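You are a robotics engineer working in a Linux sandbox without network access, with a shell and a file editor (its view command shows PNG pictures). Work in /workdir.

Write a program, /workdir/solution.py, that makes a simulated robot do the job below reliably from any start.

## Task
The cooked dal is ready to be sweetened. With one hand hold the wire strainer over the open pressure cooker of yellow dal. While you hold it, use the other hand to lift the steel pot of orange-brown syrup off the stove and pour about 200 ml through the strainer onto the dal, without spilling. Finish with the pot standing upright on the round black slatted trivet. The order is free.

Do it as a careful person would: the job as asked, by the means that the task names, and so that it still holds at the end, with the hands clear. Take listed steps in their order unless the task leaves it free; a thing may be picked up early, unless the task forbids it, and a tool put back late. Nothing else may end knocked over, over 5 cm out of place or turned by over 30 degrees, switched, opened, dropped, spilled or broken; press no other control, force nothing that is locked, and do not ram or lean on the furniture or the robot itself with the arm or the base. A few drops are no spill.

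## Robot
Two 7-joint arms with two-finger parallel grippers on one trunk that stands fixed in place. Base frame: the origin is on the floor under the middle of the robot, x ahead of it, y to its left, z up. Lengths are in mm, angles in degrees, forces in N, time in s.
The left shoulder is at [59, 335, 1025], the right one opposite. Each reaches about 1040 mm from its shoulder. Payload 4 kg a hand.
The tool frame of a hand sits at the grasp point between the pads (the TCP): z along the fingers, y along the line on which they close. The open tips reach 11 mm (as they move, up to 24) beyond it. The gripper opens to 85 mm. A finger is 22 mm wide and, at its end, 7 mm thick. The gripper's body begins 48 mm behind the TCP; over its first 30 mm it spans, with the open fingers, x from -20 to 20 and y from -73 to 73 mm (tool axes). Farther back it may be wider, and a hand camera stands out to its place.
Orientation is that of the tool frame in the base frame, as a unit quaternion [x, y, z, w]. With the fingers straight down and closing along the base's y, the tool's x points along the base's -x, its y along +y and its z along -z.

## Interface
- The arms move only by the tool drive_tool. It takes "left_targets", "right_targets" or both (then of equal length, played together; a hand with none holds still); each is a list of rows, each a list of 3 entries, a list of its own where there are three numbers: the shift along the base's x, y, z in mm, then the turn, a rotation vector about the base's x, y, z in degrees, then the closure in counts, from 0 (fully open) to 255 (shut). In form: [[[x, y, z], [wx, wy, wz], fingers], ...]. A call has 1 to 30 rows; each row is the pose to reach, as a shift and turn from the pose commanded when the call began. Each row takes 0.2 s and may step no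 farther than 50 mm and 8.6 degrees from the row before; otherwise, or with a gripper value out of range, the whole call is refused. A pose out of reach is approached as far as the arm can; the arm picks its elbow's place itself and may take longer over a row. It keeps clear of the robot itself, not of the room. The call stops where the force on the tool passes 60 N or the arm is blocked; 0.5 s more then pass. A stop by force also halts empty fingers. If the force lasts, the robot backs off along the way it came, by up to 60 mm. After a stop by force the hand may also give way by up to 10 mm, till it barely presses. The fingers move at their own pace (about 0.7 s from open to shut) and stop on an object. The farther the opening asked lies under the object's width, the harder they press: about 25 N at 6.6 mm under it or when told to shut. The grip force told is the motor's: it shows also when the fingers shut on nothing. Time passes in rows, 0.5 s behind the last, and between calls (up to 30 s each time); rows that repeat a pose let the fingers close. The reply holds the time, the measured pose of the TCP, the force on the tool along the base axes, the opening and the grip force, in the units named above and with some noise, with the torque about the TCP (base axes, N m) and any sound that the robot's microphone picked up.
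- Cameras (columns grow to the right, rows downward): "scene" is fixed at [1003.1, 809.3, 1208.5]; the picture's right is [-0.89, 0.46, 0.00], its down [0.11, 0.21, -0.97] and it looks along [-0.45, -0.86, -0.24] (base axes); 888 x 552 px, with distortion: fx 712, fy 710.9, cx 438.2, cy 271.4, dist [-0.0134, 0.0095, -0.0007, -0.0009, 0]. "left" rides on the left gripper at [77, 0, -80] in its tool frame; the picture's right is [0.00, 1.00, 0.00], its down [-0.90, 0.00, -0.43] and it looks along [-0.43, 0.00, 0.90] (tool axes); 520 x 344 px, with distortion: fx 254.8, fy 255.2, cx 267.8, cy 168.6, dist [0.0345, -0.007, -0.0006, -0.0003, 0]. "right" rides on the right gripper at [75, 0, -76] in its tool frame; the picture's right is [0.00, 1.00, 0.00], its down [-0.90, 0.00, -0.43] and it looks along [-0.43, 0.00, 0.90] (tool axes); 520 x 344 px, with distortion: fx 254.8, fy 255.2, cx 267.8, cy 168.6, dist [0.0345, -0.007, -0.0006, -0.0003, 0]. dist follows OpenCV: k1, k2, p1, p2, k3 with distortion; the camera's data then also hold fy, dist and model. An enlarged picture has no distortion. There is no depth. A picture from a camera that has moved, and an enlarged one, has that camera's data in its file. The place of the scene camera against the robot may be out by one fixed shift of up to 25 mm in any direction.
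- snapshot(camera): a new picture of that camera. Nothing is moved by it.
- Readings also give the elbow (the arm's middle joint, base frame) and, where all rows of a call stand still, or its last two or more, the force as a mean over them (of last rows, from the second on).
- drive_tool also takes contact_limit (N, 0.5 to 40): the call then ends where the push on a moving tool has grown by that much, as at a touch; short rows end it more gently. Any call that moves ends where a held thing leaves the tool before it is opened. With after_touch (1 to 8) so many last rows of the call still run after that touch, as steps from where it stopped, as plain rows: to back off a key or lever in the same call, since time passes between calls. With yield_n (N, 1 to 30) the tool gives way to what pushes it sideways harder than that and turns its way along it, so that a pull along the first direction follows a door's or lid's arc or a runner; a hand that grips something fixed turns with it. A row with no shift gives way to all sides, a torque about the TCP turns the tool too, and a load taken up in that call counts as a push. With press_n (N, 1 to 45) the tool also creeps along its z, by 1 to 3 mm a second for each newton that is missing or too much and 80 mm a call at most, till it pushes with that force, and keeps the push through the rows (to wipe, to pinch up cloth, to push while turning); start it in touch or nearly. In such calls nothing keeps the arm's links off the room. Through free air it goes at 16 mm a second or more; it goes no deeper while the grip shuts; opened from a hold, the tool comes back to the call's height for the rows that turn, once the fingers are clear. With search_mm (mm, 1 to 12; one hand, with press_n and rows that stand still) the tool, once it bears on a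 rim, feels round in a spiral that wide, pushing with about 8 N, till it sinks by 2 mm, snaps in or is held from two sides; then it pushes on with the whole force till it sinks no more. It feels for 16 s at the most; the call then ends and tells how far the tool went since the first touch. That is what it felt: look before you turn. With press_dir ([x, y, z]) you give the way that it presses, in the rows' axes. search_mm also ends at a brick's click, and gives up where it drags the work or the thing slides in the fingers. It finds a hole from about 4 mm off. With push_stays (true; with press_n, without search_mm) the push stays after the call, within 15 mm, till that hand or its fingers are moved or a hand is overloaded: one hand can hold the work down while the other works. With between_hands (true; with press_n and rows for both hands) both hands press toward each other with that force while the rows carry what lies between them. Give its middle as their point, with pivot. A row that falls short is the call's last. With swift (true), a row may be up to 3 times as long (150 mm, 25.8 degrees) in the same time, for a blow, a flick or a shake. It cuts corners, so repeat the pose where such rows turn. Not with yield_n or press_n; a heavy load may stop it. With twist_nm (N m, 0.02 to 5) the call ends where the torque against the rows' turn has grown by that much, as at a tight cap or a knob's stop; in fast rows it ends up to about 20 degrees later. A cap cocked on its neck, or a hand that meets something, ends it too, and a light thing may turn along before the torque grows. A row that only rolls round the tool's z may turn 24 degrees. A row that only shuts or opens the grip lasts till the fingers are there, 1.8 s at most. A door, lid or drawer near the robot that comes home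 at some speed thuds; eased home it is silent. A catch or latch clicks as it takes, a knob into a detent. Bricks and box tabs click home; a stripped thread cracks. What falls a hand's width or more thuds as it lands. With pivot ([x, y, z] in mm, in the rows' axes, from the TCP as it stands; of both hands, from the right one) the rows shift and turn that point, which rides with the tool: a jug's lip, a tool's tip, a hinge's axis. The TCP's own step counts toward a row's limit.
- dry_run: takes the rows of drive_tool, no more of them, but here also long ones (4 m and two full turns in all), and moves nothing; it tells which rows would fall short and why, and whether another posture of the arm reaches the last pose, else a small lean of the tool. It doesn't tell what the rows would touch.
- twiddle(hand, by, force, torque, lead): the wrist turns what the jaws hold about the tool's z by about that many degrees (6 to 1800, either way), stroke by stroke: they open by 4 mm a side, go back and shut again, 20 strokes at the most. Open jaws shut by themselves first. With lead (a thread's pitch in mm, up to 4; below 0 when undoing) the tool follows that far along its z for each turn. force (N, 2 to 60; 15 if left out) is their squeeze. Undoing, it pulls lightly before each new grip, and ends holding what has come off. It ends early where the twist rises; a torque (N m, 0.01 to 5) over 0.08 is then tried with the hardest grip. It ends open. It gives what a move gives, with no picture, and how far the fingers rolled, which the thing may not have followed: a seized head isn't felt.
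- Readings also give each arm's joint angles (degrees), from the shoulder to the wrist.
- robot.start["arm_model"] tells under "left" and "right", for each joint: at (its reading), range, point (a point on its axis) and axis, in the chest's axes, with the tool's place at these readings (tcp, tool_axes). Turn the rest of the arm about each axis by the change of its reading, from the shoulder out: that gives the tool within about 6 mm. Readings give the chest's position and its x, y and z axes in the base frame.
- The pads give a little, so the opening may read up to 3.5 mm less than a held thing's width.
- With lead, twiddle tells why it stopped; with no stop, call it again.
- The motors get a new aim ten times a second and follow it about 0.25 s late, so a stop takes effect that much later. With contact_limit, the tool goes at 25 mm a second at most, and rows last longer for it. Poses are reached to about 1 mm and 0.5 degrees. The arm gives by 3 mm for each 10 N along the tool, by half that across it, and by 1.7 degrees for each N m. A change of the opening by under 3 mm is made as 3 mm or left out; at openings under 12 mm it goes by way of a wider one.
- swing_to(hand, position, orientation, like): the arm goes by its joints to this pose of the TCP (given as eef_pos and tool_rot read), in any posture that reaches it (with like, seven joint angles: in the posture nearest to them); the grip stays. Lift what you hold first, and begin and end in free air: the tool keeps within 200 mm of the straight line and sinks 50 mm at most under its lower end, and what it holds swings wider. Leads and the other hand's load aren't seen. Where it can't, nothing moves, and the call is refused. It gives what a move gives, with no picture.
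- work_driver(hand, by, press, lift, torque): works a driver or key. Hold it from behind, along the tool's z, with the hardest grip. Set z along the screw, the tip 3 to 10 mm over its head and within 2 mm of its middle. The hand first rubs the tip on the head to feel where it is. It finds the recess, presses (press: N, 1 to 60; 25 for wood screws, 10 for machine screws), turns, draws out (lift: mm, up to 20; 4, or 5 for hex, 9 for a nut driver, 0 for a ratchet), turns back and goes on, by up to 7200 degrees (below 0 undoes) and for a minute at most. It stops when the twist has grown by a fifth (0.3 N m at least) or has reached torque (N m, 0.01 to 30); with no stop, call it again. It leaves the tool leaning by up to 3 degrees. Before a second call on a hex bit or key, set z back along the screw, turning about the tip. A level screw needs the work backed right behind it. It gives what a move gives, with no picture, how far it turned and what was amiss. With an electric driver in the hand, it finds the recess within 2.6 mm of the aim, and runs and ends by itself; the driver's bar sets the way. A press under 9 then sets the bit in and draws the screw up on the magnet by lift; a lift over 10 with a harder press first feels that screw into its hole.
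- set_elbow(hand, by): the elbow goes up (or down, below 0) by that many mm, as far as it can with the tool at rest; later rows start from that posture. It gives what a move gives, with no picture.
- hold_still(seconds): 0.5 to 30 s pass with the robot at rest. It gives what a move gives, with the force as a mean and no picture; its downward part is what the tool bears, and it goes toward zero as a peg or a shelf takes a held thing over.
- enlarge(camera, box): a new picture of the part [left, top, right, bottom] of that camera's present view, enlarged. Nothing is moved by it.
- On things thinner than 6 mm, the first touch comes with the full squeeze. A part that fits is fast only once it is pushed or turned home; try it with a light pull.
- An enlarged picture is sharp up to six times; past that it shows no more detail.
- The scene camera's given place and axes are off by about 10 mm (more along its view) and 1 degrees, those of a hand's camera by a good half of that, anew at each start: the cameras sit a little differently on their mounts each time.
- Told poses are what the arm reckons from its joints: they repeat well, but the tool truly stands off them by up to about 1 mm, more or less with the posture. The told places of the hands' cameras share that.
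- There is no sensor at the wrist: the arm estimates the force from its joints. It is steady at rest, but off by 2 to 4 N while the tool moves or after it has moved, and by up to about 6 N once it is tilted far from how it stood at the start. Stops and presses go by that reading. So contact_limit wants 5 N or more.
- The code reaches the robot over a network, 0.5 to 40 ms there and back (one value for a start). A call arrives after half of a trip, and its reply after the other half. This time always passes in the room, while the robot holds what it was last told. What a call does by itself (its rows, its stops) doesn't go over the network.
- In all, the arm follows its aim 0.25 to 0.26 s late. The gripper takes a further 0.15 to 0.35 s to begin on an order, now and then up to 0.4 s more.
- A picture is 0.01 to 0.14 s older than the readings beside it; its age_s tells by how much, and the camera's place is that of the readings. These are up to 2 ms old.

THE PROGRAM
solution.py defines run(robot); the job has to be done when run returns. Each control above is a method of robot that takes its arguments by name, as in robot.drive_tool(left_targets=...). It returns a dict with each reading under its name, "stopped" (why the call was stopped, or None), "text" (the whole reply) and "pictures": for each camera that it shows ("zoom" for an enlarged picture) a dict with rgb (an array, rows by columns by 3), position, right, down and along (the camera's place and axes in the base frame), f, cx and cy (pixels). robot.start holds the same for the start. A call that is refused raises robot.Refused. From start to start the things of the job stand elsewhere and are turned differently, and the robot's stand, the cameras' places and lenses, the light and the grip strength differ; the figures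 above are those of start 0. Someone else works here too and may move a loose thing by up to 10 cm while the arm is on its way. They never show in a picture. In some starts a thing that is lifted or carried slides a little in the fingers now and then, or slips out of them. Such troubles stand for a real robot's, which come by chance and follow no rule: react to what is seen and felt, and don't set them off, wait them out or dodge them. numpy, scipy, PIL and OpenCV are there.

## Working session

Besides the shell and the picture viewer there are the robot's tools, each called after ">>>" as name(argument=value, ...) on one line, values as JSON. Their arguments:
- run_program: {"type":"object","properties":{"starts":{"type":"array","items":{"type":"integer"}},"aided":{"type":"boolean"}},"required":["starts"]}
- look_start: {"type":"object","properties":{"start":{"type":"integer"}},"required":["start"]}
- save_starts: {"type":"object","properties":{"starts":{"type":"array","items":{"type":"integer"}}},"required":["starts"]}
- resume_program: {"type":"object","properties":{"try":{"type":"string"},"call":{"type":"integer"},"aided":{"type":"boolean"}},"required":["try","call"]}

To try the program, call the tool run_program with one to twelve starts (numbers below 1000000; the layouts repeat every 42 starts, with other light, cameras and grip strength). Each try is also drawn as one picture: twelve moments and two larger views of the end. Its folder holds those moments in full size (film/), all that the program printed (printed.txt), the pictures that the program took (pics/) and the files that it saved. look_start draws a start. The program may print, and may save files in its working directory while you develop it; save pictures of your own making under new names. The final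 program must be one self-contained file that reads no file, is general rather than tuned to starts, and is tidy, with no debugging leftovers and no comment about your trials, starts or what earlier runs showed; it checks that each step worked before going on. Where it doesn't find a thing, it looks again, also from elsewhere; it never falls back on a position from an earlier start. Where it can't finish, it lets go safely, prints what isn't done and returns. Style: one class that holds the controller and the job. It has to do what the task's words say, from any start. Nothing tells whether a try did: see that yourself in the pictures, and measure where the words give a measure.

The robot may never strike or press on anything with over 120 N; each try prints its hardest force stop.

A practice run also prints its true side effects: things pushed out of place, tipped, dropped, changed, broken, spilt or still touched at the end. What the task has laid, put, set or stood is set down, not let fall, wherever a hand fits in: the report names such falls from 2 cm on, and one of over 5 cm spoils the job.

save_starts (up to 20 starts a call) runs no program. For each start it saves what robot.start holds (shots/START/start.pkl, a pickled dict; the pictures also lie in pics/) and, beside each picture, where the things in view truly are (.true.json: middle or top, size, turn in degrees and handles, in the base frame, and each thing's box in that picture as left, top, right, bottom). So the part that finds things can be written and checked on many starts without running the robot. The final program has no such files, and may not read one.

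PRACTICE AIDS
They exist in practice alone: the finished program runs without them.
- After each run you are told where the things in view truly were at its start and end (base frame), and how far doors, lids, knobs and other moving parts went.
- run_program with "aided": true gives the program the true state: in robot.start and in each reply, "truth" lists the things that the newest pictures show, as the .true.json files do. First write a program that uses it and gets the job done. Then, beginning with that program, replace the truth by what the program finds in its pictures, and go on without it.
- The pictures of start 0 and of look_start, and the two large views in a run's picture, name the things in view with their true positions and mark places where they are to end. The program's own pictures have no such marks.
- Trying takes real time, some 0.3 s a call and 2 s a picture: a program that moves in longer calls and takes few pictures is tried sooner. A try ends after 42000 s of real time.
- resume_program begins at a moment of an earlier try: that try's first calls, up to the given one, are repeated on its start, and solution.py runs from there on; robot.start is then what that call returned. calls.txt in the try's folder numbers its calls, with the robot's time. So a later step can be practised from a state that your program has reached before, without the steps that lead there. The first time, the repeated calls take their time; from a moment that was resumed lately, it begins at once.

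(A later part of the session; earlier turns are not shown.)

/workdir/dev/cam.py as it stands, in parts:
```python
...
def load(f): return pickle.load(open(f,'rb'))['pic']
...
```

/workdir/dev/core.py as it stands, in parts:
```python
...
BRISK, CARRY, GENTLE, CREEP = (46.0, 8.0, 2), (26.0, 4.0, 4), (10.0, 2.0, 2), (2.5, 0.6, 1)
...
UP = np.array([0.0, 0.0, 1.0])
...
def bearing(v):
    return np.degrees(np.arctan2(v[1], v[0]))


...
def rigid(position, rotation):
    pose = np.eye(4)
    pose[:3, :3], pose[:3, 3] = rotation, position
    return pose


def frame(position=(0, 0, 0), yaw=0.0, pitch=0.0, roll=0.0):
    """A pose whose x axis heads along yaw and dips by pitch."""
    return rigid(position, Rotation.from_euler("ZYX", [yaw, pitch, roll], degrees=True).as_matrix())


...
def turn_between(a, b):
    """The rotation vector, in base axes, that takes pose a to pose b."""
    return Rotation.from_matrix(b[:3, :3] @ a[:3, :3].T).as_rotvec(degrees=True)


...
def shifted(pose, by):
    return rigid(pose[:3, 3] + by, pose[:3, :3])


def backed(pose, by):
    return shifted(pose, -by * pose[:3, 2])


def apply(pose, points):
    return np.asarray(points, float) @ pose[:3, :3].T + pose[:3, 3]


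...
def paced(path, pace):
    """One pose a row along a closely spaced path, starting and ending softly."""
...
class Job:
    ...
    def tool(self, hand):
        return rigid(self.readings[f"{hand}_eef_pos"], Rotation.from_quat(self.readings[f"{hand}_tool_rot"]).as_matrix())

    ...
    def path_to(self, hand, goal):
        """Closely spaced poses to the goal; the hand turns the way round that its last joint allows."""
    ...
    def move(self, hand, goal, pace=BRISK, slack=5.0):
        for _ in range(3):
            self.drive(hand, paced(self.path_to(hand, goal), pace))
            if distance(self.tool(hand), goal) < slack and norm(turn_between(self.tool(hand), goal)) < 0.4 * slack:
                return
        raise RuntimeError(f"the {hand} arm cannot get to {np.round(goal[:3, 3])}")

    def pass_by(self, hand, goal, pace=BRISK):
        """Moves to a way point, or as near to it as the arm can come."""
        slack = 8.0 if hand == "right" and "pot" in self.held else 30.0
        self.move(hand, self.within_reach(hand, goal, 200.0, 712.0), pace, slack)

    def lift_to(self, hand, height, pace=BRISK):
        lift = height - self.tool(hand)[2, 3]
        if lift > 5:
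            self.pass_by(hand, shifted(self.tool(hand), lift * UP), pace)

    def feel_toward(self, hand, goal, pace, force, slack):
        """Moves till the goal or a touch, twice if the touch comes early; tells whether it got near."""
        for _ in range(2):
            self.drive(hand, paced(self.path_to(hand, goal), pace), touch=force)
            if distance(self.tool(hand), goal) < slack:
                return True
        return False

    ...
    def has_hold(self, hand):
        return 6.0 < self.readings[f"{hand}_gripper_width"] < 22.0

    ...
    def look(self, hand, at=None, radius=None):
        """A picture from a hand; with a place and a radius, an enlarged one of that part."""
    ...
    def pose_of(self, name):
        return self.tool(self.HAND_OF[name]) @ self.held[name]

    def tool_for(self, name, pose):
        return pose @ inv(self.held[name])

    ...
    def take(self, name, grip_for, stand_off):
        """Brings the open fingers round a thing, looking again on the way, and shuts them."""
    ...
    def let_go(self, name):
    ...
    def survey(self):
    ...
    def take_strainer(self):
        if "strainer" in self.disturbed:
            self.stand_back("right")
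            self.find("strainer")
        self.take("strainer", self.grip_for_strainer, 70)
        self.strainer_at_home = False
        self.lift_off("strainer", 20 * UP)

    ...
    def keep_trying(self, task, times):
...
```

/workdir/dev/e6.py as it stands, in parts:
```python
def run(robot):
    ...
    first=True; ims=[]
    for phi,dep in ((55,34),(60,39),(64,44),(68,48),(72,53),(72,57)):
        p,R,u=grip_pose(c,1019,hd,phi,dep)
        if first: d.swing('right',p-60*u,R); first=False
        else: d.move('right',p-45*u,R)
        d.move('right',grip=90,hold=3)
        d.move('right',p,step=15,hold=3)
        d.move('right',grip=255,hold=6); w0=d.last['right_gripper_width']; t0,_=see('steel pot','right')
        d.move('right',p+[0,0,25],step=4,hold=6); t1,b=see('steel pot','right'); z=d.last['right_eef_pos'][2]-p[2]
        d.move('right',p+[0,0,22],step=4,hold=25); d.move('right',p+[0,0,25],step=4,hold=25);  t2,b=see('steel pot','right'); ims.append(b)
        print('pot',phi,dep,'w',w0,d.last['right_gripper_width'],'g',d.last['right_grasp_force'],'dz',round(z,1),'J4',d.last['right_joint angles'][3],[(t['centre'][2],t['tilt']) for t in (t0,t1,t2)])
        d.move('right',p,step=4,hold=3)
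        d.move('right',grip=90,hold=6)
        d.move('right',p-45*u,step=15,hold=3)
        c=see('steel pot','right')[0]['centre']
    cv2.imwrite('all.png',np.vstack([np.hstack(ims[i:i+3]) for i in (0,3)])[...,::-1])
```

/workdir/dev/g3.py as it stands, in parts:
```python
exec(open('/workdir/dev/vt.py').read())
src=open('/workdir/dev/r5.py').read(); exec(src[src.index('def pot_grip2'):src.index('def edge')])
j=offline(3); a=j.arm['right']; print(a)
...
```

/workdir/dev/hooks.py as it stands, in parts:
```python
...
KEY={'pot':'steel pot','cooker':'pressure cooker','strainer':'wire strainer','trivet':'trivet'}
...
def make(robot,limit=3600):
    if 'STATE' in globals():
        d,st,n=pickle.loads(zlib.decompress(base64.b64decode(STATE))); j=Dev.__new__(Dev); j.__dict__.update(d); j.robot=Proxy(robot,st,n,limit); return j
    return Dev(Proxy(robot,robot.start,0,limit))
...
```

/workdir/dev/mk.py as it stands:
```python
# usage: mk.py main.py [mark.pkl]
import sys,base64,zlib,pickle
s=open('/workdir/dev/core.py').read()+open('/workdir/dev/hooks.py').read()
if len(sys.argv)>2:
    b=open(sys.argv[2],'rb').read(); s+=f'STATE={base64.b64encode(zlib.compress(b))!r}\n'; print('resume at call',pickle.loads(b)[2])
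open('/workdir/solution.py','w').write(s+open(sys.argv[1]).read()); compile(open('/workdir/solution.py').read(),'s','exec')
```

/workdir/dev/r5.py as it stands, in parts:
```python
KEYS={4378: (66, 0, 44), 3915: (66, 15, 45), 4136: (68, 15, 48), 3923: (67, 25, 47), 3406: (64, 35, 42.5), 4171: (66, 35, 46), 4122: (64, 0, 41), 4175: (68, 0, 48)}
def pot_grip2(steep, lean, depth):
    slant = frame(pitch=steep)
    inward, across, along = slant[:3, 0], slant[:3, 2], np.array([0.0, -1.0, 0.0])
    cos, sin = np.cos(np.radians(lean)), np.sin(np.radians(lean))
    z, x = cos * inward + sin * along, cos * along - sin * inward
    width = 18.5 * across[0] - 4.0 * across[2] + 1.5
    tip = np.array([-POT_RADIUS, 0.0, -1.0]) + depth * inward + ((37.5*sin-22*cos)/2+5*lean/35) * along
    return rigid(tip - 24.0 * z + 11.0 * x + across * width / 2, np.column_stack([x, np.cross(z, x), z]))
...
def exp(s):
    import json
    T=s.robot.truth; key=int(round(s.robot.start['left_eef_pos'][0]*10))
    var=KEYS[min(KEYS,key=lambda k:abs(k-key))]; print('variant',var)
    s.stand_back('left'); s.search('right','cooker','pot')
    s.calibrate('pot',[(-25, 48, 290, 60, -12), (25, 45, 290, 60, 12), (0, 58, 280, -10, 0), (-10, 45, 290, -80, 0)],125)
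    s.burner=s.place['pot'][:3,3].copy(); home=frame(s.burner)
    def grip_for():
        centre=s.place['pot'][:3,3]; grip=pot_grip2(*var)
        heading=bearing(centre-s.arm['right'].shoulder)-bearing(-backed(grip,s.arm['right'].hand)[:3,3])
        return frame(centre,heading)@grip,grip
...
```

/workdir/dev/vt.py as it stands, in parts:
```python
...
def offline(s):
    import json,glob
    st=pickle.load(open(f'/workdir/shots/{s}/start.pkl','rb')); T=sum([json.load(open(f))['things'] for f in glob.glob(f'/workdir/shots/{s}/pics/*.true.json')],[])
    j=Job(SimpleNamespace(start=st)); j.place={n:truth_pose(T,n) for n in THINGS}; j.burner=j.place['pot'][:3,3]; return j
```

```bash
cd /workdir; for s in 3 32 37 10 12 14 15 24; do echo "== $s $(head -1 runs/015_start$s/printed.txt)"; paste -d' ' <(grep ' seat ' runs/015_start$s/log.txt | awk '{print $2,$3}' | head -60) <(grep '##' runs/015_start$s/log.txt | sed 's/truecentre/c/;s/  */ /g;s/## //') | awk '{print}' | cut -c1-140 | head -40; grep -m1 -o ' g[0-9]* ' runs/015_start$s/log.txt; done
```

```text
== 3 variant (66, 0, 44)
t41 r117]  shut edge [ -0. 8.7 -18.4] turn [-1.3 2.3 0.6] c [ 0.4 -58.9 50. ] yawrel 69.7 tilt 0 w 15.6
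t43 r138]  lift edge [ 0.1 8.4 -18.5] turn [-2.7 2.1 0.7] c [ -0.1 -57.7 51.4] yawrel 69.7 tilt 2 w 15.2
t47 r165]  leg1 edge [ 0.1 8. -19.2] turn [0. 0.1 1.6] c [ 0.3 -57.8 52.1] yawrel 69.9 tilt 1 w 15.2
t51 r239]  leg2 edge [ -0.1 7. -16.8] turn [ 3.8 -2.7 2.7] c [ -0.4 -53.6 60.7] yawrel 70.5 tilt 5 w 15.2
t55 r381]  leg3 edge [ 0.1 6.2 -14.5] turn [ 8.1 -5. 3.5] c [ -0.3 -49.3 67.9] yawrel 70.8 tilt 9 w 15.2
 g39 
== 32 variant (64, 0, 41)
t41 r100]  shut edge [ -0. 8.2 -16.2] turn [ 0.8 -0. 0. ] c [ -0.6 -57.5 55.2] yawrel 66.3 tilt 0 w 14.7
t42 r109]  lift edge [ 0. 8. -16.9] turn [ 0.1 -1.3 -1.1] c [ -1.3 -57.2 54.8] yawrel 66.3 tilt 0 w 14.7
t46 r233]  leg1 edge [ -0.1 7.1 -16.6] turn [ 5. -3.1 -0.4] c [ -1.9 -54.2 58.7] yawrel 70.3 tilt 3 w 15.2
t50 r251]  leg2 edge [ -0.1 6.5 -18.6] turn [10.7 -4.3 -0.2] c [ -2.1 -54.6 59.6] yawrel 70.2 tilt 3 w 15.2
t54 r315]  leg3 edge [ 0. 6.3 -20. ] turn [10.3 -7.4 0. ] c [ -1.7 -53.7 59.2] yawrel 70.5 tilt 3 w 15.2
t58 r420]  leg4 edge [ 0.1 5.2 -16.8] turn [10.7 -8.3 0.4] c [ -2.7 -48.8 68.6] yawrel 70.9 tilt 8 w 15.2
t62 r582]  leg5 edge [ -0.1 4.5 -15.6] turn [10.7 -8.6 0.5] c [ -2.9 -45.2 73.8] yawrel 70.3 tilt 11 w 14.7
t65 r739]  leg6 edge [ 0. 4.3 -16.7] turn [10.6 -8.9 0.6] c [ -2.5 -45.2 73.7] yawrel 70.4 tilt 10 w 14.5
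t68 r895]  leg7 edge [ 0.1 3.9 -14.7] turn [10.8 -9.4 0.8] c [ -2.9 -41.3 78.6] yawrel 71.5 tilt 15 w 14.0
 g42 
== 37 variant (68, 0, 48)
t41 r153]  shut edge [ 0.1 8.7 -24.8] turn [ 3.6 -0. 0. ] c [ -0. -65.4 39. ] yawrel 69.7 tilt 3 w 16.3
t43 r264]  lift edge [ 0.1 8.6 -24.9] turn [ 4.6 -0.5 0.2] c [ -0.1 -64.9 39.4] yawrel 69.6 tilt 3 w 16.1
t47 r476]  leg1 edge [ -0.1 8.5 -25.4] turn [ 8.7 -0.9 0.3] c [ 0. -64.5 41. ] yawrel 69.6 tilt 1 w 16.1
t51 r685]  leg2 edge [ 0.1 8.1 -26.3] turn [14.8 -1.2 0.3] c [ 0.2 -64.1 40.8] yawrel 69.6 tilt 2 w 16.1
t54 r894]  leg3 edge [ -0.1 8.1 -26.8] turn [14.6 -1.1 0.3] c [ 0.4 -64.9 40.5] yawrel 70.1 tilt 1 w 16.1
t58 r1105]  leg4 edge [ -0.1 8. -26.8] turn [14.5 -1.1 0.3] c [ -0. -64.9 41. ] yawrel 69.7 tilt 2 w 16.1
t61 r1264]  leg5 edge [ -0.1 8.1 -26.9] turn [14.5 -1. 0.3] c [ 0.1 -64.4 40.5] yawrel 69.7 tilt 1 w 16.1
t65 r1440]  leg6 edge [ -0. 7.3 -26.9] turn [14.3 -1.3 0.3] c [ -0.2 -61.6 45.2] yawrel 69.8 tilt 2 w 16.3
t68 r1471]  leg7 edge [ -0.1 7.4 -26.2] turn [11. -1.1 0.3] c [ 0.2 -61.8 45.4] yawrel 69.5 tilt 2 w 16.8
t71 r1489]  leg8 edge [ 0. 7.5 -25.9] turn [11. -1.2 0.3] c [ -0. -61.6 44.5] yawrel 69.7 tilt 1 w 16.8
t75 r1500]  leg9 edge [ 0.1 7.5 -25.9] turn [10.1 -0.9 0.2] c [ -0. -61.7 44.8] yawrel 69.8 tilt 2 w 16.8
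t78 r1511]  leg10 edge [ 0. 7.3 -26.4] turn [13.1 -1.2 0.3] c [ 0.5 -61.7 45.2] yawrel 69.8 tilt 2 w 16.8
t82 r1523]  leg11 edge [ -0.1 7.3 -26.6] turn [12.9 -1.3 0.3] c [ 0.6 -61.2 44.2] yawrel 69.8 tilt 2 w 16.8
t86 r1535]  leg12 edge [ -0. 7.3 -26.7] turn [12.8 -1.4 0.4] c [ -0.1 -61.7 44.3] yawrel 69.8 tilt 2 w 16.8
t90 r1547]  leg13 edge [ 0.1 7.3 -26.7] turn [12.7 -1.4 0.4] c [ 0. -61.9 44.4] yawrel 69.7 tilt 2 w 16.8
t93 r1556]  leg14 edge [ -0.1 7.3 -26.7] turn [12.6 -1.5 0.4] c [ 0.1 -61.2 44.8] yawrel 69.7 tilt 2 w 16.8
t97 r1569]  leg15 edge [ -0. 7.3 -26.6] turn [12.6 -1.5 0.4] c [ -0.1 -61.7 44.8] yawrel 69.6 tilt 2 w 16.8
t100 r1580]  leg16 edge [ -0. 7.3 -26.5] turn [12.5 -1.6 0.4] c [ -0.5 -61.7 44.3] yawrel 69.7 tilt 2 w 16.8
t102 r1639] 
 g37 
== 10 variant (66, 15, 45)
t40 r88]  shut edge [ -0.1 7.9 -18.7] turn [-0.1 -0.2 0.1] c [-15.3 -59.2 50.2] yawrel 41.1 tilt 0 w 16.8
t42 r99]  lift edge [ 0.1 7.8 -18.5] turn [-1. 0.1 -0.3] c [-16.5 -58.2 51.2] yawrel 41.7 tilt 1 w 16.5
t46 r114]  leg1 edge [ 0. 7.8 -18.7] turn [-1.1 0.1 -0.3] c [-16.1 -58.5 51. ] yawrel 42.0 tilt 1 w 16.5
t49 r188]  leg2 edge [ 0.1 7.8 -18.5] turn [-1. 0.1 -0.3] c [-15.5 -58. 51. ] yawrel 42.2 tilt 1 w 16.5
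t52 r211]  leg3 edge [ 0. 7.8 -18.6] turn [-1.1 0.1 -0.3] c [-15.8 -58.5 51.2] yawrel 42.3 tilt 1 w 16.5
t56 r323]  leg4 edge [ 0. 7.8 -18.4] turn [-1. 0.1 -0.3] c [-15.9 -57.5 51.4] yawrel 41.8 tilt 1 w 16.5
t60 r351]  leg5 edge [ 0. 7.8 -18.7] turn [-1.1 0.1 -0.4] c [-15.8 -58.5 51.1] yawrel 42.3 tilt 1 w 16.5
t64 r363]  leg6 edge [ 0.1 7.8 -18.4] turn [-1. 0.1 -0.3] c [-16. -57.6 51.8] yawrel 41.9 tilt 1 w 16.5
t67 r413]  leg7 edge [ 0. 7.8 -15.9] turn [-2.9 1.5 -0.6] c [-14.5 -56.3 56.1] yawrel 42.4 tilt 3 w 16.0
t70 r492]  leg8 edge [ -0.1 7.6 -13.1] turn [-5.2 2.6 -0.9] c [-15.1 -52.9 61.7] yawrel 43.1 tilt 6 w 15.1
t73 r623]  leg9 edge [ 0. 7.6 -12.9] turn [-5.1 2.6 -0.9] c [-14.5 -52.8 61.2] yawrel 42.8 tilt 6 w 15.1
t76 r748]  leg10 edge [ 0. 7.6 -12.8] turn [-5.1 2.6 -0.9] c [-14.5 -52.9 62.3] yawrel 42.9 tilt 6 w 15.1
t79 r878]  leg11 edge [ 0. 7.6 -12.8] turn [-5.1 2.6 -0.9] c [-15.3 -53.2 61.7] yawrel 43.3 tilt 6 w 15.1
t82 r1002]  leg12 edge [ 0.1 7.6 -12.8] turn [-5.2 2.6 -0.9] c [-14.6 -52.3 61.8] yawrel 43.0 tilt 6 w 15.1
t85 r1024]  leg13 edge [ 0. 7.6 -12.9] turn [-5.2 2.6 -0.9] c [-14.4 -53. 62.1] yawrel 43.5 tilt 6 w 15.1
t89 r1037]  leg14 edge [ 0.1 7.6 -12.7] turn [-5.2 2.6 -0.9] c [-15.1 -52.9 61.6] yawrel 43.7 tilt 5 w 15.1
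t93 r1160]  leg15 edge [ 0.1 7.6 -12.9] turn [-5.2 2.6 -0.9] c [-14.9 -53.2 61.9] yawrel 43.1 tilt 6 w 15.1
t97 r1293]  leg16 edge [ 0.1 7.6 -12.8] turn [-5.2 2.6 -0.9] c [-15.1 -52.8 61.9] yawrel 43.4 tilt 6 w 15.1
t98 r1301]  shut edge [ 0.1 8.6 -19.9] turn [ 0.9 -0.4 0.4] c [-15.9 -59.6 47.8] yawrel 44.9 tilt 0 w 15.1
t117 r1365]  lift edge [ 0.1 8.6 -19.7] turn [ 0.9 -0.4 0.4] c [-15.5 -59.5 47.5] yawrel 45.1 tilt 1 w 15.1
t119 r1372]  leg17 edge [ 0.1 8.6 -19.9] turn [ 0.8 -0.4 0.4] c [-15.9 -60. 47.5] yawrel 44.8 tilt 1 w 15.1
t122 r1385]  leg18 edge [ -0.1 8.5 -19.4] turn [ 0.7 1.5 -0.5] c [-14.1 -59.8 48.9] yawrel 44.8 tilt 2 w 14.8
t126 r1517]  leg19 edge [ -0.1 8.5 -19.5] turn [ 0.7 1.5 -0.5] c [-13.6 -59.4 49. ] yawrel 44.2 tilt 2 w 14.8
t130 r1583]  leg20 edge [ -0.1 7.3 -21.7] turn [ 4.6 2.6 -0.8] c [ -6.3 -57.3 54.7] yawrel 43.7 tilt 10 w 14.8
t134 r1711] 
 g41 
== 12 variant (68, 15, 48)
t40 r174]  shut edge [ -0.1 7.4 -21.9] turn [ 1. -0. 0.3] c [-12.4 -62.2 41.5] yawrel 39.6 tilt 0 w 15.6
t42 r261]  lift edge [ 0.1 7.3 -21.9] turn [ 1. -0.5 0.5] c [-11.9 -61.4 41.7] yawrel 39.6 tilt 1 w 15.6
t45 r276]  leg1 edge [ -0. 7.3 -21.8] turn [ 1.1 -0.4 0.5] c [-12.5 -61.7 41.6] yawrel 39.7 tilt 0 w 15.6
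t49 r287]  leg2 edge [ 0. 7.3 -21.9] turn [ 1. -0.4 0.5] c [-12.3 -61.7 41.5] yawrel 39.7 tilt 0 w 15.6
t52 r295]  leg3 edge [ -0.1 7.3 -21.7] turn [ 1.1 -0.4 0.5] c [-12.4 -61.9 42.3] yawrel 39.9 tilt 0 w 15.6
t55 r305]  leg4 edge [ 0. 7.3 -21.9] turn [ 1. -0.5 0.4] c [-11.8 -62.4 42. ] yawrel 39.5 tilt 0 w 15.6
t58 r315]  leg5 edge [ -0.1 7.3 -21.6] turn [ 1.2 -0.5 0.5] c [-12.6 -62. 41.8] yawrel 39.8 tilt 1 w 15.6
t62 r326]  leg6 edge [ -0.1 7.3 -21.8] turn [ 1.1 -0.4 0.5] c [-12.1 -62.3 41.5] yawrel 39.3 tilt 0 w 15.6
t66 r337]  leg7 edge [ 0. 7.3 -21.5] turn [ 1.1 -0.4 0.5] c [-12.4 -62.4 41.9] yawrel 39.8 tilt 0 w 15.6
t70 r351]  leg8 edge [ -0. 7.3 -21.9] turn [ 1. -0.5 0.5] c [-12.2 -61.6 41.2] yawrel 40.3 tilt 0 w 15.6
t73 r361]  leg9 edge [ 0.1 7.3 -21.6] turn [ 1.1 -0.4 0.5] c [-12.1 -62.7 41.9] yawrel 39.8 tilt 0 w 15.6
t77 r373]  leg10 edge [ -0. 7.3 -21.9] turn [ 1. -0.5 0.5] c [-12.2 -62. 42.2] yawrel 39.5 tilt 0 w 15.6
t81 r382]  leg11 edge [ -0. 7.2 -22.2] turn [ 1. -0.6 0.5] c [-12.4 -62.4 41.6] yawrel 39.8 tilt 1 w 15.6
t84 r393]  leg12 edge [ -0. 7.3 -22. ] turn [ 1. -0.5 0.5] c [-12.3 -62.3 42.2] yawrel 39.5 tilt 0 w 15.6
t88 r458]  leg13 edge [ 0. 7.3 -21.6] turn [ 1.1 -0.4 0.5] c [-11.8 -62.1 42. ] yawrel 40.0 tilt 0 w 15.6
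t92 r621]  leg14 edge [ -0.1 7.3 -22. ] turn [ 1. -0.4 0.4] c [-12.1 -62.3 41.8] yawrel 39.5 tilt 0 w 15.6
t95 r769]  leg15 edge [ 0. 7.3 -21.7] turn [ 1.1 -0.4 0.5] c [-12.2 -62.2 41.8] yawrel 39.6 tilt 0 w 15.6
t99 r785]  leg16 edge [ -0.1 7.3 -22. ] turn [ 1. -0.5 0.5] c [-12.7 -62.1 41.9] yawrel 39.5 tilt 0 w 15.6
t100 r792]  shut edge [ 0. 7.3 -22.1] turn [ 0.9 -0.4 0.4] c [-12.1 -61.7 42.1] yawrel 39.6 tilt 0 w 15.6
t120 r1036]  lift edge [ 0. 7.3 -21.7] turn [ 0.9 -0.3 0.4] c [-12.2 -61.6 42.3] yawrel 40.1 tilt 1 w 15.6
t122 r1116]  leg17 edge [ -0.1 7.3 -21.3] turn [ 1. -0.3 0.4] c [-12.6 -61.9 41.6] yawrel 39.7 tilt 0 w 15.6
t126 r1265]  leg18 edge [ -0. 7.3 -21.3] turn [ 1. -0.3 0.4] c [-11.8 -61.6 42.3] yawrel 39.4 tilt 0 w 15.6
t129 r1274]  leg19 edge [ -0.1 7.3 -21.3] turn [ 1. -0.3 0.4] c [-11.9 -61.8 41.7] yawrel 39.4 tilt 0 w 15.6
t132 r1280]  leg20 edge [ -0. 7.3 -21.4] turn [ 1. -0.3 0.4] c [-12.2 -62.4 42.4] yawrel 39.6 tilt 0 w 15.6
t135 r1287]  leg21 edge [ -0.1 7.3 -21.4] turn [ 1. -0.3 0.4] c [-12.6 -62. 42.2] yawrel 39.9 tilt 0 w 15.6
t138 r1356]  leg22 edge [ 0. 7.3 -21.5] turn [ 1. -0.3 0.4] c [-12.1 -61.8 42. ] yawrel 39.5 tilt 0 w 15.6
t141 r1492]  leg23 edge [ -0.1 7.3 -21.3] turn [ 1. -0.3 0.4] c [-11.8 -62.2 42. ] yawrel 39.8 tilt 0 w 15.6
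t144 r1618]  leg24 edge [ 0. 7.2 -21.6] turn [ 0.9 -0.4 0.4] c [-11.8 -61.9 42.1] yawrel 39.2 tilt 0 w 15.6
t147 r1638]  leg25 edge [ -0.1 7.3 -21.4] turn [ 1. -0.3 0.4] c [-12.2 -61.9 41.7] yawrel 39.5 tilt 0 w 15.6
t151 r1653]  leg26 edge [ 0. 7.3 -21.6] turn [ 0.9 -0.4 0.4] c [-12.1 -61.5 41.7] yawrel 39.6 tilt 0 w 15.6
t154 r1663]  leg27 edge [ -0. 7.2 -21.5] turn [ 0.9 -0.4 0.4] c [-12.7 -61.7 42.3] yawrel 39.1 tilt 0 w 15.6
t157 r1673]  leg28 edge [ -0. 7.3 -21.5] turn [ 1. -0.4 0.4] c [-11.7 -61.9 41.7] yawrel 39.3 tilt 0 w 15.6
t161 r1686]  leg29 edge [ -0.1 7.3 -21.3] turn [ 1. -0.3 0.4] c [-12.6 -62.5 42.3] yawrel 39.6 tilt 0 w 15.6
t164 r1698]  leg30 edge [ 0. 7.3 -21.7] turn [ 0.9 -0.4 0.4] c [-11.4 -62. 42. ] yawrel 39.8 tilt 0 w 15.6
t168 r1711]  leg31 edge [ -0.1 7.3 -21.4] turn [ 1. -0.3 0.4] c [-12.3 -61.9 41.5] yawrel 39.6 tilt 0 w 15.6
t172 r1724]  leg32 edge [ 0. 7.3 -21.4] turn [ 1. -0.3 0.4] c [-12.1 -61.4 42.2] yawrel 39.4 tilt 0 w 15.6
t175 r1739] 
t177 r1745] 
 g41 
== 14 variant (67, 25, 47)
t38 r79]  shut edge [ 0. 8.2 -21.3] turn [ 0.7 -0.2 0.4] c [-21.9 -60.3 43.7] yawrel 28.3 tilt 0 w 15.8
t41 r92]  lift edge [ 0.1 8. -20.7] turn [-0.4 0.1 -0.2] c [-24.1 -59.6 44.4] yawrel 29.2 tilt 1 w 15.2
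t44 r105]  leg1 edge [ 0.1 8.1 -20.9] turn [-0.4 0.2 -0.3] c [-23.9 -58.9 44.9] yawrel 29.0 tilt 1 w 15.2
t47 r163]  leg2 edge [ -0.1 8. -20.8] turn [-0.5 0.1 -0.2] c [-23.9 -58.5 44.8] yawrel 29.0 tilt 2 w 15.2
t51 r182]  leg3 edge [ 0. 8.1 -21. ] turn [-0.5 0.2 -0.3] c [-23.8 -58.9 45. ] yawrel 29.6 tilt 2 w 15.2
t54 r282]  leg4 edge [ 0.1 8. -20.8] turn [-0.5 0.1 -0.3] c [-23.9 -59.5 44.4] yawrel 29.2 tilt 1 w 15.2
t58 r294]  leg5 edge [ -0.1 8.2 -21. ] turn [-0.5 0.2 -0.3] c [-23.3 -59. 44.8] yawrel 29.6 tilt 2 w 15.2
t62 r376]  leg6 edge [ -0. 8. -20.6] turn [-0.4 0.1 -0.3] c [-23.5 -58.6 44.5] yawrel 29.2 tilt 2 w 15.2
t66 r388]  leg7 edge [ -0.1 8.1 -21.1] turn [-0.5 0.2 -0.3] c [-23.9 -58.7 45.3] yawrel 29.5 tilt 1 w 15.2
t69 r410]  leg8 edge [ -0. 8. -20.7] turn [-0.5 0.1 -0.3] c [-23.5 -58.7 44.6] yawrel 29.0 tilt 1 w 15.2
t72 r534]  leg9 edge [ 0. 8.2 -21. ] turn [-0.5 0.2 -0.3] c [-23.8 -58.6 45.4] yawrel 29.5 tilt 1 w 15.2
t75 r556]  leg10 edge [ 0.1 8. -20.6] turn [-0.5 0.1 -0.3] c [-24.1 -58.7 44.9] yawrel 29.0 tilt 2 w 15.2
t78 r564]  leg11 edge [ 0. 8.1 -21.1] turn [-0.5 0.2 -0.3] c [-24.4 -58.9 44.4] yawrel 30.0 tilt 1 w 15.2
t81 r575]  leg12 edge [ -0.1 8.1 -21.1] turn [-0.6 0.1 -0.3] c [-23.2 -58.9 45.2] yawrel 30.0 tilt 1 w 15.2
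t84 r584]  leg13 edge [ -0.1 8.2 -21. ] turn [-0.5 0.3 -0.4] c [-24.3 -58.2 45. ] yawrel 29.9 tilt 2 w 15.2
t87 r593]  leg14 edge [ 0. 8.1 -20.7] turn [-0.5 0.1 -0.3] c [-23.7 -59.3 44.8] yawrel 30.0 tilt 1 w 15.2
t90 r603]  leg15 edge [ 0.1 8.2 -20.9] turn [-0.5 0.2 -0.3] c [-24.1 -58.9 45.6] yawrel 29.5 tilt 2 w 15.2
t94 r683]  leg16 edge [ -0. 8. -20.6] turn [-0.5 0.1 -0.3] c [-24.2 -59.1 45.1] yawrel 29.4 tilt 2 w 15.2
t95 r751]  shut edge [ -0. 8.2 -22.2] turn [ 0.3 -0.1 0.2] c [-21.6 -59.7 43.8] yawrel 29.9 tilt 0 w 14.9
t113 r801]  lift edge [ 0. 8.2 -22.2] turn [ 0.1 -0.3 0.2] c [-21.5 -60.2 43.8] yawrel 29.0 tilt 0 w 14.9
t115 r809]  leg17 edge [ 0. 8.3 -21.8] turn [ 0.2 -0.1 0.1] c [-21.7 -59.3 43.8] yawrel 28.8 tilt 0 w 14.9
t118 r822]  leg18 edge [ -0. 8.1 -21.9] turn [ 0.2 -0.2 0.2] c [-21.2 -59.5 43.7] yawrel 29.6 tilt 0 w 14.9
t121 r834]  leg19 edge [ 0. 8.3 -21.8] turn [ 0.2 -0.1 0.1] c [-22.1 -59.6 44. ] yawrel 29.1 tilt 1 w 14.9
t125 r896]  leg20 edge [ -0.1 8.2 -21.7] turn [ 0.2 -0.1 0.1] c [-21.5 -59.8 44.2] yawrel 29.8 tilt 0 w 14.9
t129 r1038]  leg21 edge [ -0. 8.3 -21.6] turn [ 0.2 -0. 0.1] c [-21.6 -59.7 44.3] yawrel 29.0 tilt 0 w 14.9
t132 r1048]  leg22 edge [ 0.1 8.2 -21.6] turn [ 0.2 -0.1 0.1] c [-21.8 -59.9 44. ] yawrel 29.7 tilt 0 w 14.9
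t136 r1064]  leg23 edge [ -0. 8.3 -21.5] turn [ 0.3 -0. 0.1] c [-21.2 -59.4 44. ] yawrel 28.9 tilt 0 w 14.9
t139 r1110]  leg24 edge [ -0.1 8.2 -21.6] turn [ 0.2 -0.1 0.2] c [-21.5 -59.7 44.2] yawrel 28.9 tilt 0 w 14.9
t142 r1243]  leg25 edge [ -0. 8.3 -21.5] turn [ 0.3 -0. 0.1] c [-21.7 -59.8 44.2] yawrel 28.8 tilt 0 w 14.9
t145 r1256]  leg26 edge [ -0.1 8.2 -21.7] turn [ 0.2 -0.1 0.1] c [-21.7 -59.9 43.9] yawrel 29.0 tilt 0 w 14.9
t148 r1268]  leg27 edge [ -0. 8.3 -21.5] turn [ 0.3 -0. 0.1] c [-21.5 -59.7 44.3] yawrel 29.0 tilt 0 w 14.9
t151 r1275]  leg28 edge [ -0.1 8.2 -21.6] turn [ 0.2 -0.1 0.2] c [-21.6 -59.4 43.7] yawrel 29.6 tilt 0 w 14.9
t154 r1284]  leg29 edge [ -0. 8.3 -21.6] turn [ 0.2 -0. 0.1] c [-22.1 -59.6 43.7] yawrel 29.2 tilt 0 w 14.9
t157 r1290]  leg30 edge [ -0.1 8.2 -21.6] turn [ 0.2 -0.1 0.2] c [-21.3 -59.7 43.9] yawrel 28.9 tilt 0 w 14.9
t160 r1352]  leg31 edge [ -0. 8.3 -21.6] turn [ 0.2 -0.1 0.1] c [-21.3 -59.7 43.9] yawrel 29.7 tilt 0 w 14.9
t163 r1480]  leg32 edge [ -0.1 8.2 -21.6] turn [ 0.2 -0.2 0.2] c [-21.5 -60.2 43.7] yawrel 29.8 tilt 0 w 14.9
t166 r1500] 
t168 r1507] 
 g39 
== 15 variant (64, 35, 42.5)
t38 r85]  shut edge [ 0. 7.7 -19.9] turn [ 0.1 -0.1 0.1] c [-34.6 -56.8 43.7] yawrel 19.9 tilt 0 w 16.8
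t40 r99]  lift edge [ -0. 7.5 -20.2] turn [-0.6 -0.2 -0.3] c [-35.1 -56.5 44. ] yawrel 19.9 tilt 1 w 16.8
t44 r162]  leg1 edge [ -0.1 7.6 -19. ] turn [-1.9 -2. -0.2] c [-37.9 -54.9 44.5] yawrel 20.9 tilt 3 w 16.8
t47 r191]  leg2 edge [ -0.1 7.4 -19.6] turn [-2.1 -2.1 -0.2] c [-38.5 -54.6 43.7] yawrel 20.9 tilt 3 w 16.8
t50 r200]  leg3 edge [ -0. 7.5 -18.9] turn [-2. -2. -0.2] c [-38.9 -55.4 44.6] yawrel 20.7 tilt 3 w 16.8
t53 r210]  leg4 edge [ 0. 7.4 -19.4] turn [-2.1 -2.1 -0.2] c [-38.5 -55.2 44.8] yawrel 20.9 tilt 3 w 16.8
t56 r273]  leg5 edge [ 0. 7.1 -15.6] turn [-6.4 -3.6 0.3] c [-43.3 -51.6 48.4] yawrel 19.8 tilt 7 w 16.4
t59 r393]  leg6 edge [ 0.1 7.1 -15.5] turn [-6.4 -3.6 0.2] c [-44. -51. 48.9] yawrel 19.9 tilt 7 w 16.8
t62 r523]  leg7 edge [ 0.1 7.2 -15.3] turn [-6.3 -3.5 0.3] c [-43.4 -50.8 49.6] yawrel 20.0 tilt 7 w 16.8
t65 r640]  leg8 edge [ -0. 7. -15.8] turn [-6.4 -3.6 0.2] c [-43.8 -51.2 48.9] yawrel 20.4 tilt 7 w 16.8
t68 r795]  leg9 edge [ -0.1 7.2 -15.4] turn [-6.4 -3.5 0.3] c [-43.7 -51.1 49. ] yawrel 20.1 tilt 7 w 16.8
t71 r930]  leg10 edge [ 0. 7.1 -15.4] turn [-6.4 -3.6 0.2] c [-43.7 -50.4 48.8] yawrel 20.1 tilt 7 w 16.8
t74 r1090]  leg11 edge [ 0. 7.2 -15.1] turn [-6.3 -3.5 0.3] c [-43.7 -50.3 49.2] yawrel 20.0 tilt 7 w 16.8
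t77 r1223]  leg12 edge [ 0. 7.1 -15.4] turn [-6.4 -3.6 0.2] c [-43.5 -51.1 49.1] yawrel 20.4 tilt 7 w 16.8
t80 r1359]  leg13 edge [ 0. 7.2 -15.2] turn [-6.4 -3.5 0.3] c [-43.3 -51.7 49. ] yawrel 19.8 tilt 7 w 16.8
t83 r1498]  leg14 edge [ 0. 6.9 -13. ] turn [-7.5 -3.4 -0.8] c [-44.7 -49.6 53.3] yawrel 18.8 tilt 8 w 15.9
t84 r1576]  shut edge [ 0.1 7.7 -20.1] turn [ 0.1 -0.3 0.2] c [-34.5 -56.9 43.3] yawrel 17.9 tilt 0 w 16.8
t103 r1760] 
 g40 
== 24 variant (66, 35, 46)
t39 r106]  shut edge [ 0. 6.9 -24.7] turn [-0. -0.5 0.3] c [-30.8 -58.8 41.3] yawrel 17.8 tilt 0 w 16.7
t41 r197]  lift edge [ 0.1 6.8 -24.7] turn [-1.3 0.1 -1. ] c [-32.1 -57. 43. ] yawrel 18.0 tilt 2 w 16.4
t44 r213]  leg1 edge [ -0.1 6.7 -24.3] turn [-1.2 0.1 -0.9] c [-30.7 -56.9 42.9] yawrel 17.6 tilt 2 w 16.4
t47 r259]  leg2 edge [ 0.1 2.5 -33.2] turn [ -2.4 -12. -2.1] c [-39.9 -47.5 60.1] yawrel 12.4 tilt 9 w 15.2
t50 r452]  leg3 edge [ 0.1 0.3 -30.8] turn [-3.6 -5.4 -2.5] c [-51.6 -19.7 82.4] yawrel 11.3 tilt 30 w 10.5
 g20 
```

```bash
cd /workdir && python3 - <<'E'
import cv2,numpy as np
fs=['runs/015_start37/side_0_lift.png','runs/015_start37/side_0_end.png','runs/015_start12/side_0_lift.png','runs/015_start10/side_0_end.png']
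im=[cv2.imread(f) for f in fs]; print([i.shape for i in im])
im=[cv2.resize(i,(760,490)) for i in im]
cv2.imwrite('dev/o.png',np.vstack([np.hstack(im[:2]),np.hstack(im[2:])]))
E
```

```text
[(549, 888, 3), (549, 888, 3), (549, 888, 3), (549, 888, 3)]
```

View /workdir/dev/o.png

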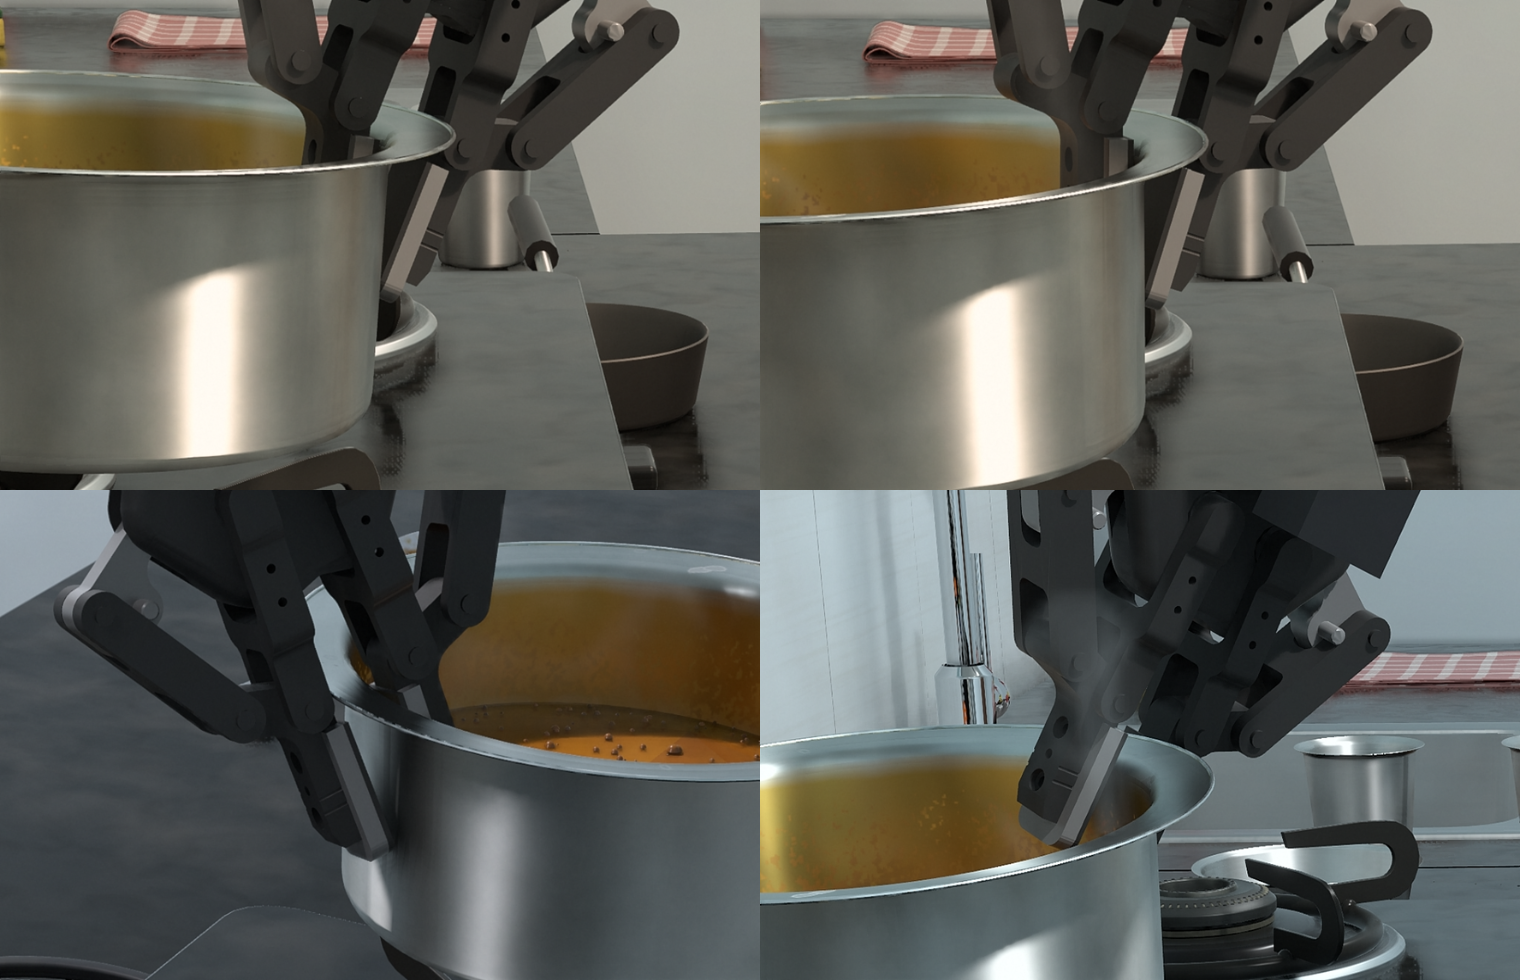

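```bash
cd /workdir
python3 - <<'E'
import pickle
VAR={3:(68,15,48),37:(67,25,47),32:(68,15,48),10:(67,25,47),12:(67,33,48),14:(68,15,48),15:(68,15,48),24:(68,15,48),5:(67,25,47),4:(69,25,52),20:(67,25,47),2:(67,28,48)}
K={}
for s,v in VAR.items():
    st=pickle.load(open(f'/workdir/shots/{s}/start.pkl','rb')); K[(round(st['left_eef_pos'][0]),round(st['right_eef_pos'][0]))]=v
src=open('/workdir/dev/r5.py').read(); g=src[src.index('def pot_grip2'):src.index('VAR=')]
open('/workdir/dev/r6.py','w').write(f'KEYS={K}\n'+g+'''
REC=[]
def both(s,goals,pace):
    rows={}
    for h,g in goals.items():
        b=s.tool(h); rows[h]=[[(p-b)[:3,3].tolist(),turn_between(b,p).tolist(),s.closure[h]] for p in paced(s.path_to(h,g),pace)]
    n=max(map(len,rows.values()))
    s.readings=s.robot.drive_tool(**{f'{h}_targets':r+[r[-1]]*(n-len(r)) for h,r in rows.items()})
def exp(s):
    st=s.robot.start; var=KEYS[min(KEYS,key=lambda k:abs(k[0]-st['left_eef_pos'][0])+abs(k[1]-st['right_eef_pos'][0]))]; print('variant',var)
    s.survey()
    def grip_for():
        centre=s.place['pot'][:3,3]; grip=pot_grip2(*var)
        heading=bearing(centre-s.arm['right'].shoulder)-bearing(-backed(grip,s.arm['right'].hand)[:3,3])
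        return frame(centre,heading)@grip,grip
    def note(tag):
        e=dict(tag=tag,t=s.readings['clock'],real=time.time()-s.robot.t0)
        for n,h in (('pot','right'),('strainer','left')):
            if n in s.held:
                s.look(h); e[n]=(dict(s.robot.truth[KEY[n]]),s.tool(h),s.readings[h+'_gripper_width'],s.readings[h+'_grasp_force'],s.held[n])
        REC.append(e); pickle.dump(REC,open('rec.pkl','wb')); return e
    s.keep_trying(lambda:(s.take_strainer(),s.lift_to('left',1060,CARRY)),3)
    A=frame((400,430,1070),bearing(s.tool('left')[:3,0]))@inv(frame((0,0,0),bearing(s.tool('left')[:3,0])))@rigid((0,0,0),s.tool('left')[:3,:3])
    s.pass_by('left',A,CARRY); A=s.tool('left'); n=0
    for rnd in range(4):
        s.take('pot',grip_for,65); base=s.tool('right'); note('shut')
        s.move('right',shifted(base,25*UP),(5,1,2),12); e=note('lift'); c0=apply(inv(e['pot'][1]),e['pot'][0]['centre'])
        for leg in range(24):
            goals={'right':shifted(base,(-60,-200,48) if leg%2==0 else (0,0,40))}
            if 'strainer' in s.held and s.has_hold('left'): goals['left']=shifted(A,(0,200*(1-n%2),0))
            both(s,goals,CARRY); n+=1; e=note(f'leg{n}')
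            if not s.has_hold('right'): return
            if e['pot'][0]['tilt']>7 or n>=24: break
        t=e['pot'][0]; s.held['pot']=inv(s.tool('right'))@frame(np.array(t['centre'])+36*UP,bearing(s.pose_of('pot')[:3,0]),max(t['tilt']-1,0))
        if n>=24: return
        spot=frame(s.burner,bearing(s.pose_of('pot')[:3,0]))
        s.move('right',s.tool_for('pot',shifted(spot,30*UP)),CARRY,14)
        s.feel_toward('right',s.tool_for('pot',shifted(spot,-4*UP)),(5,1,1),7,10); s.let_go('pot'); s.place['pot']=spot
def run(robot):
    j=make(robot,1700)
    try: exp(j)
    except (Exception,Stop) as e: print(repr(e)[:150])
''')
E
python3 dev/mk.py dev/r6.py; grep -h ' syrup ' runs/014_*/log.txt | awk '{print $5}' | tr '\n' ' '
```

```text
485 482 491 498 479 494 494 491 
```

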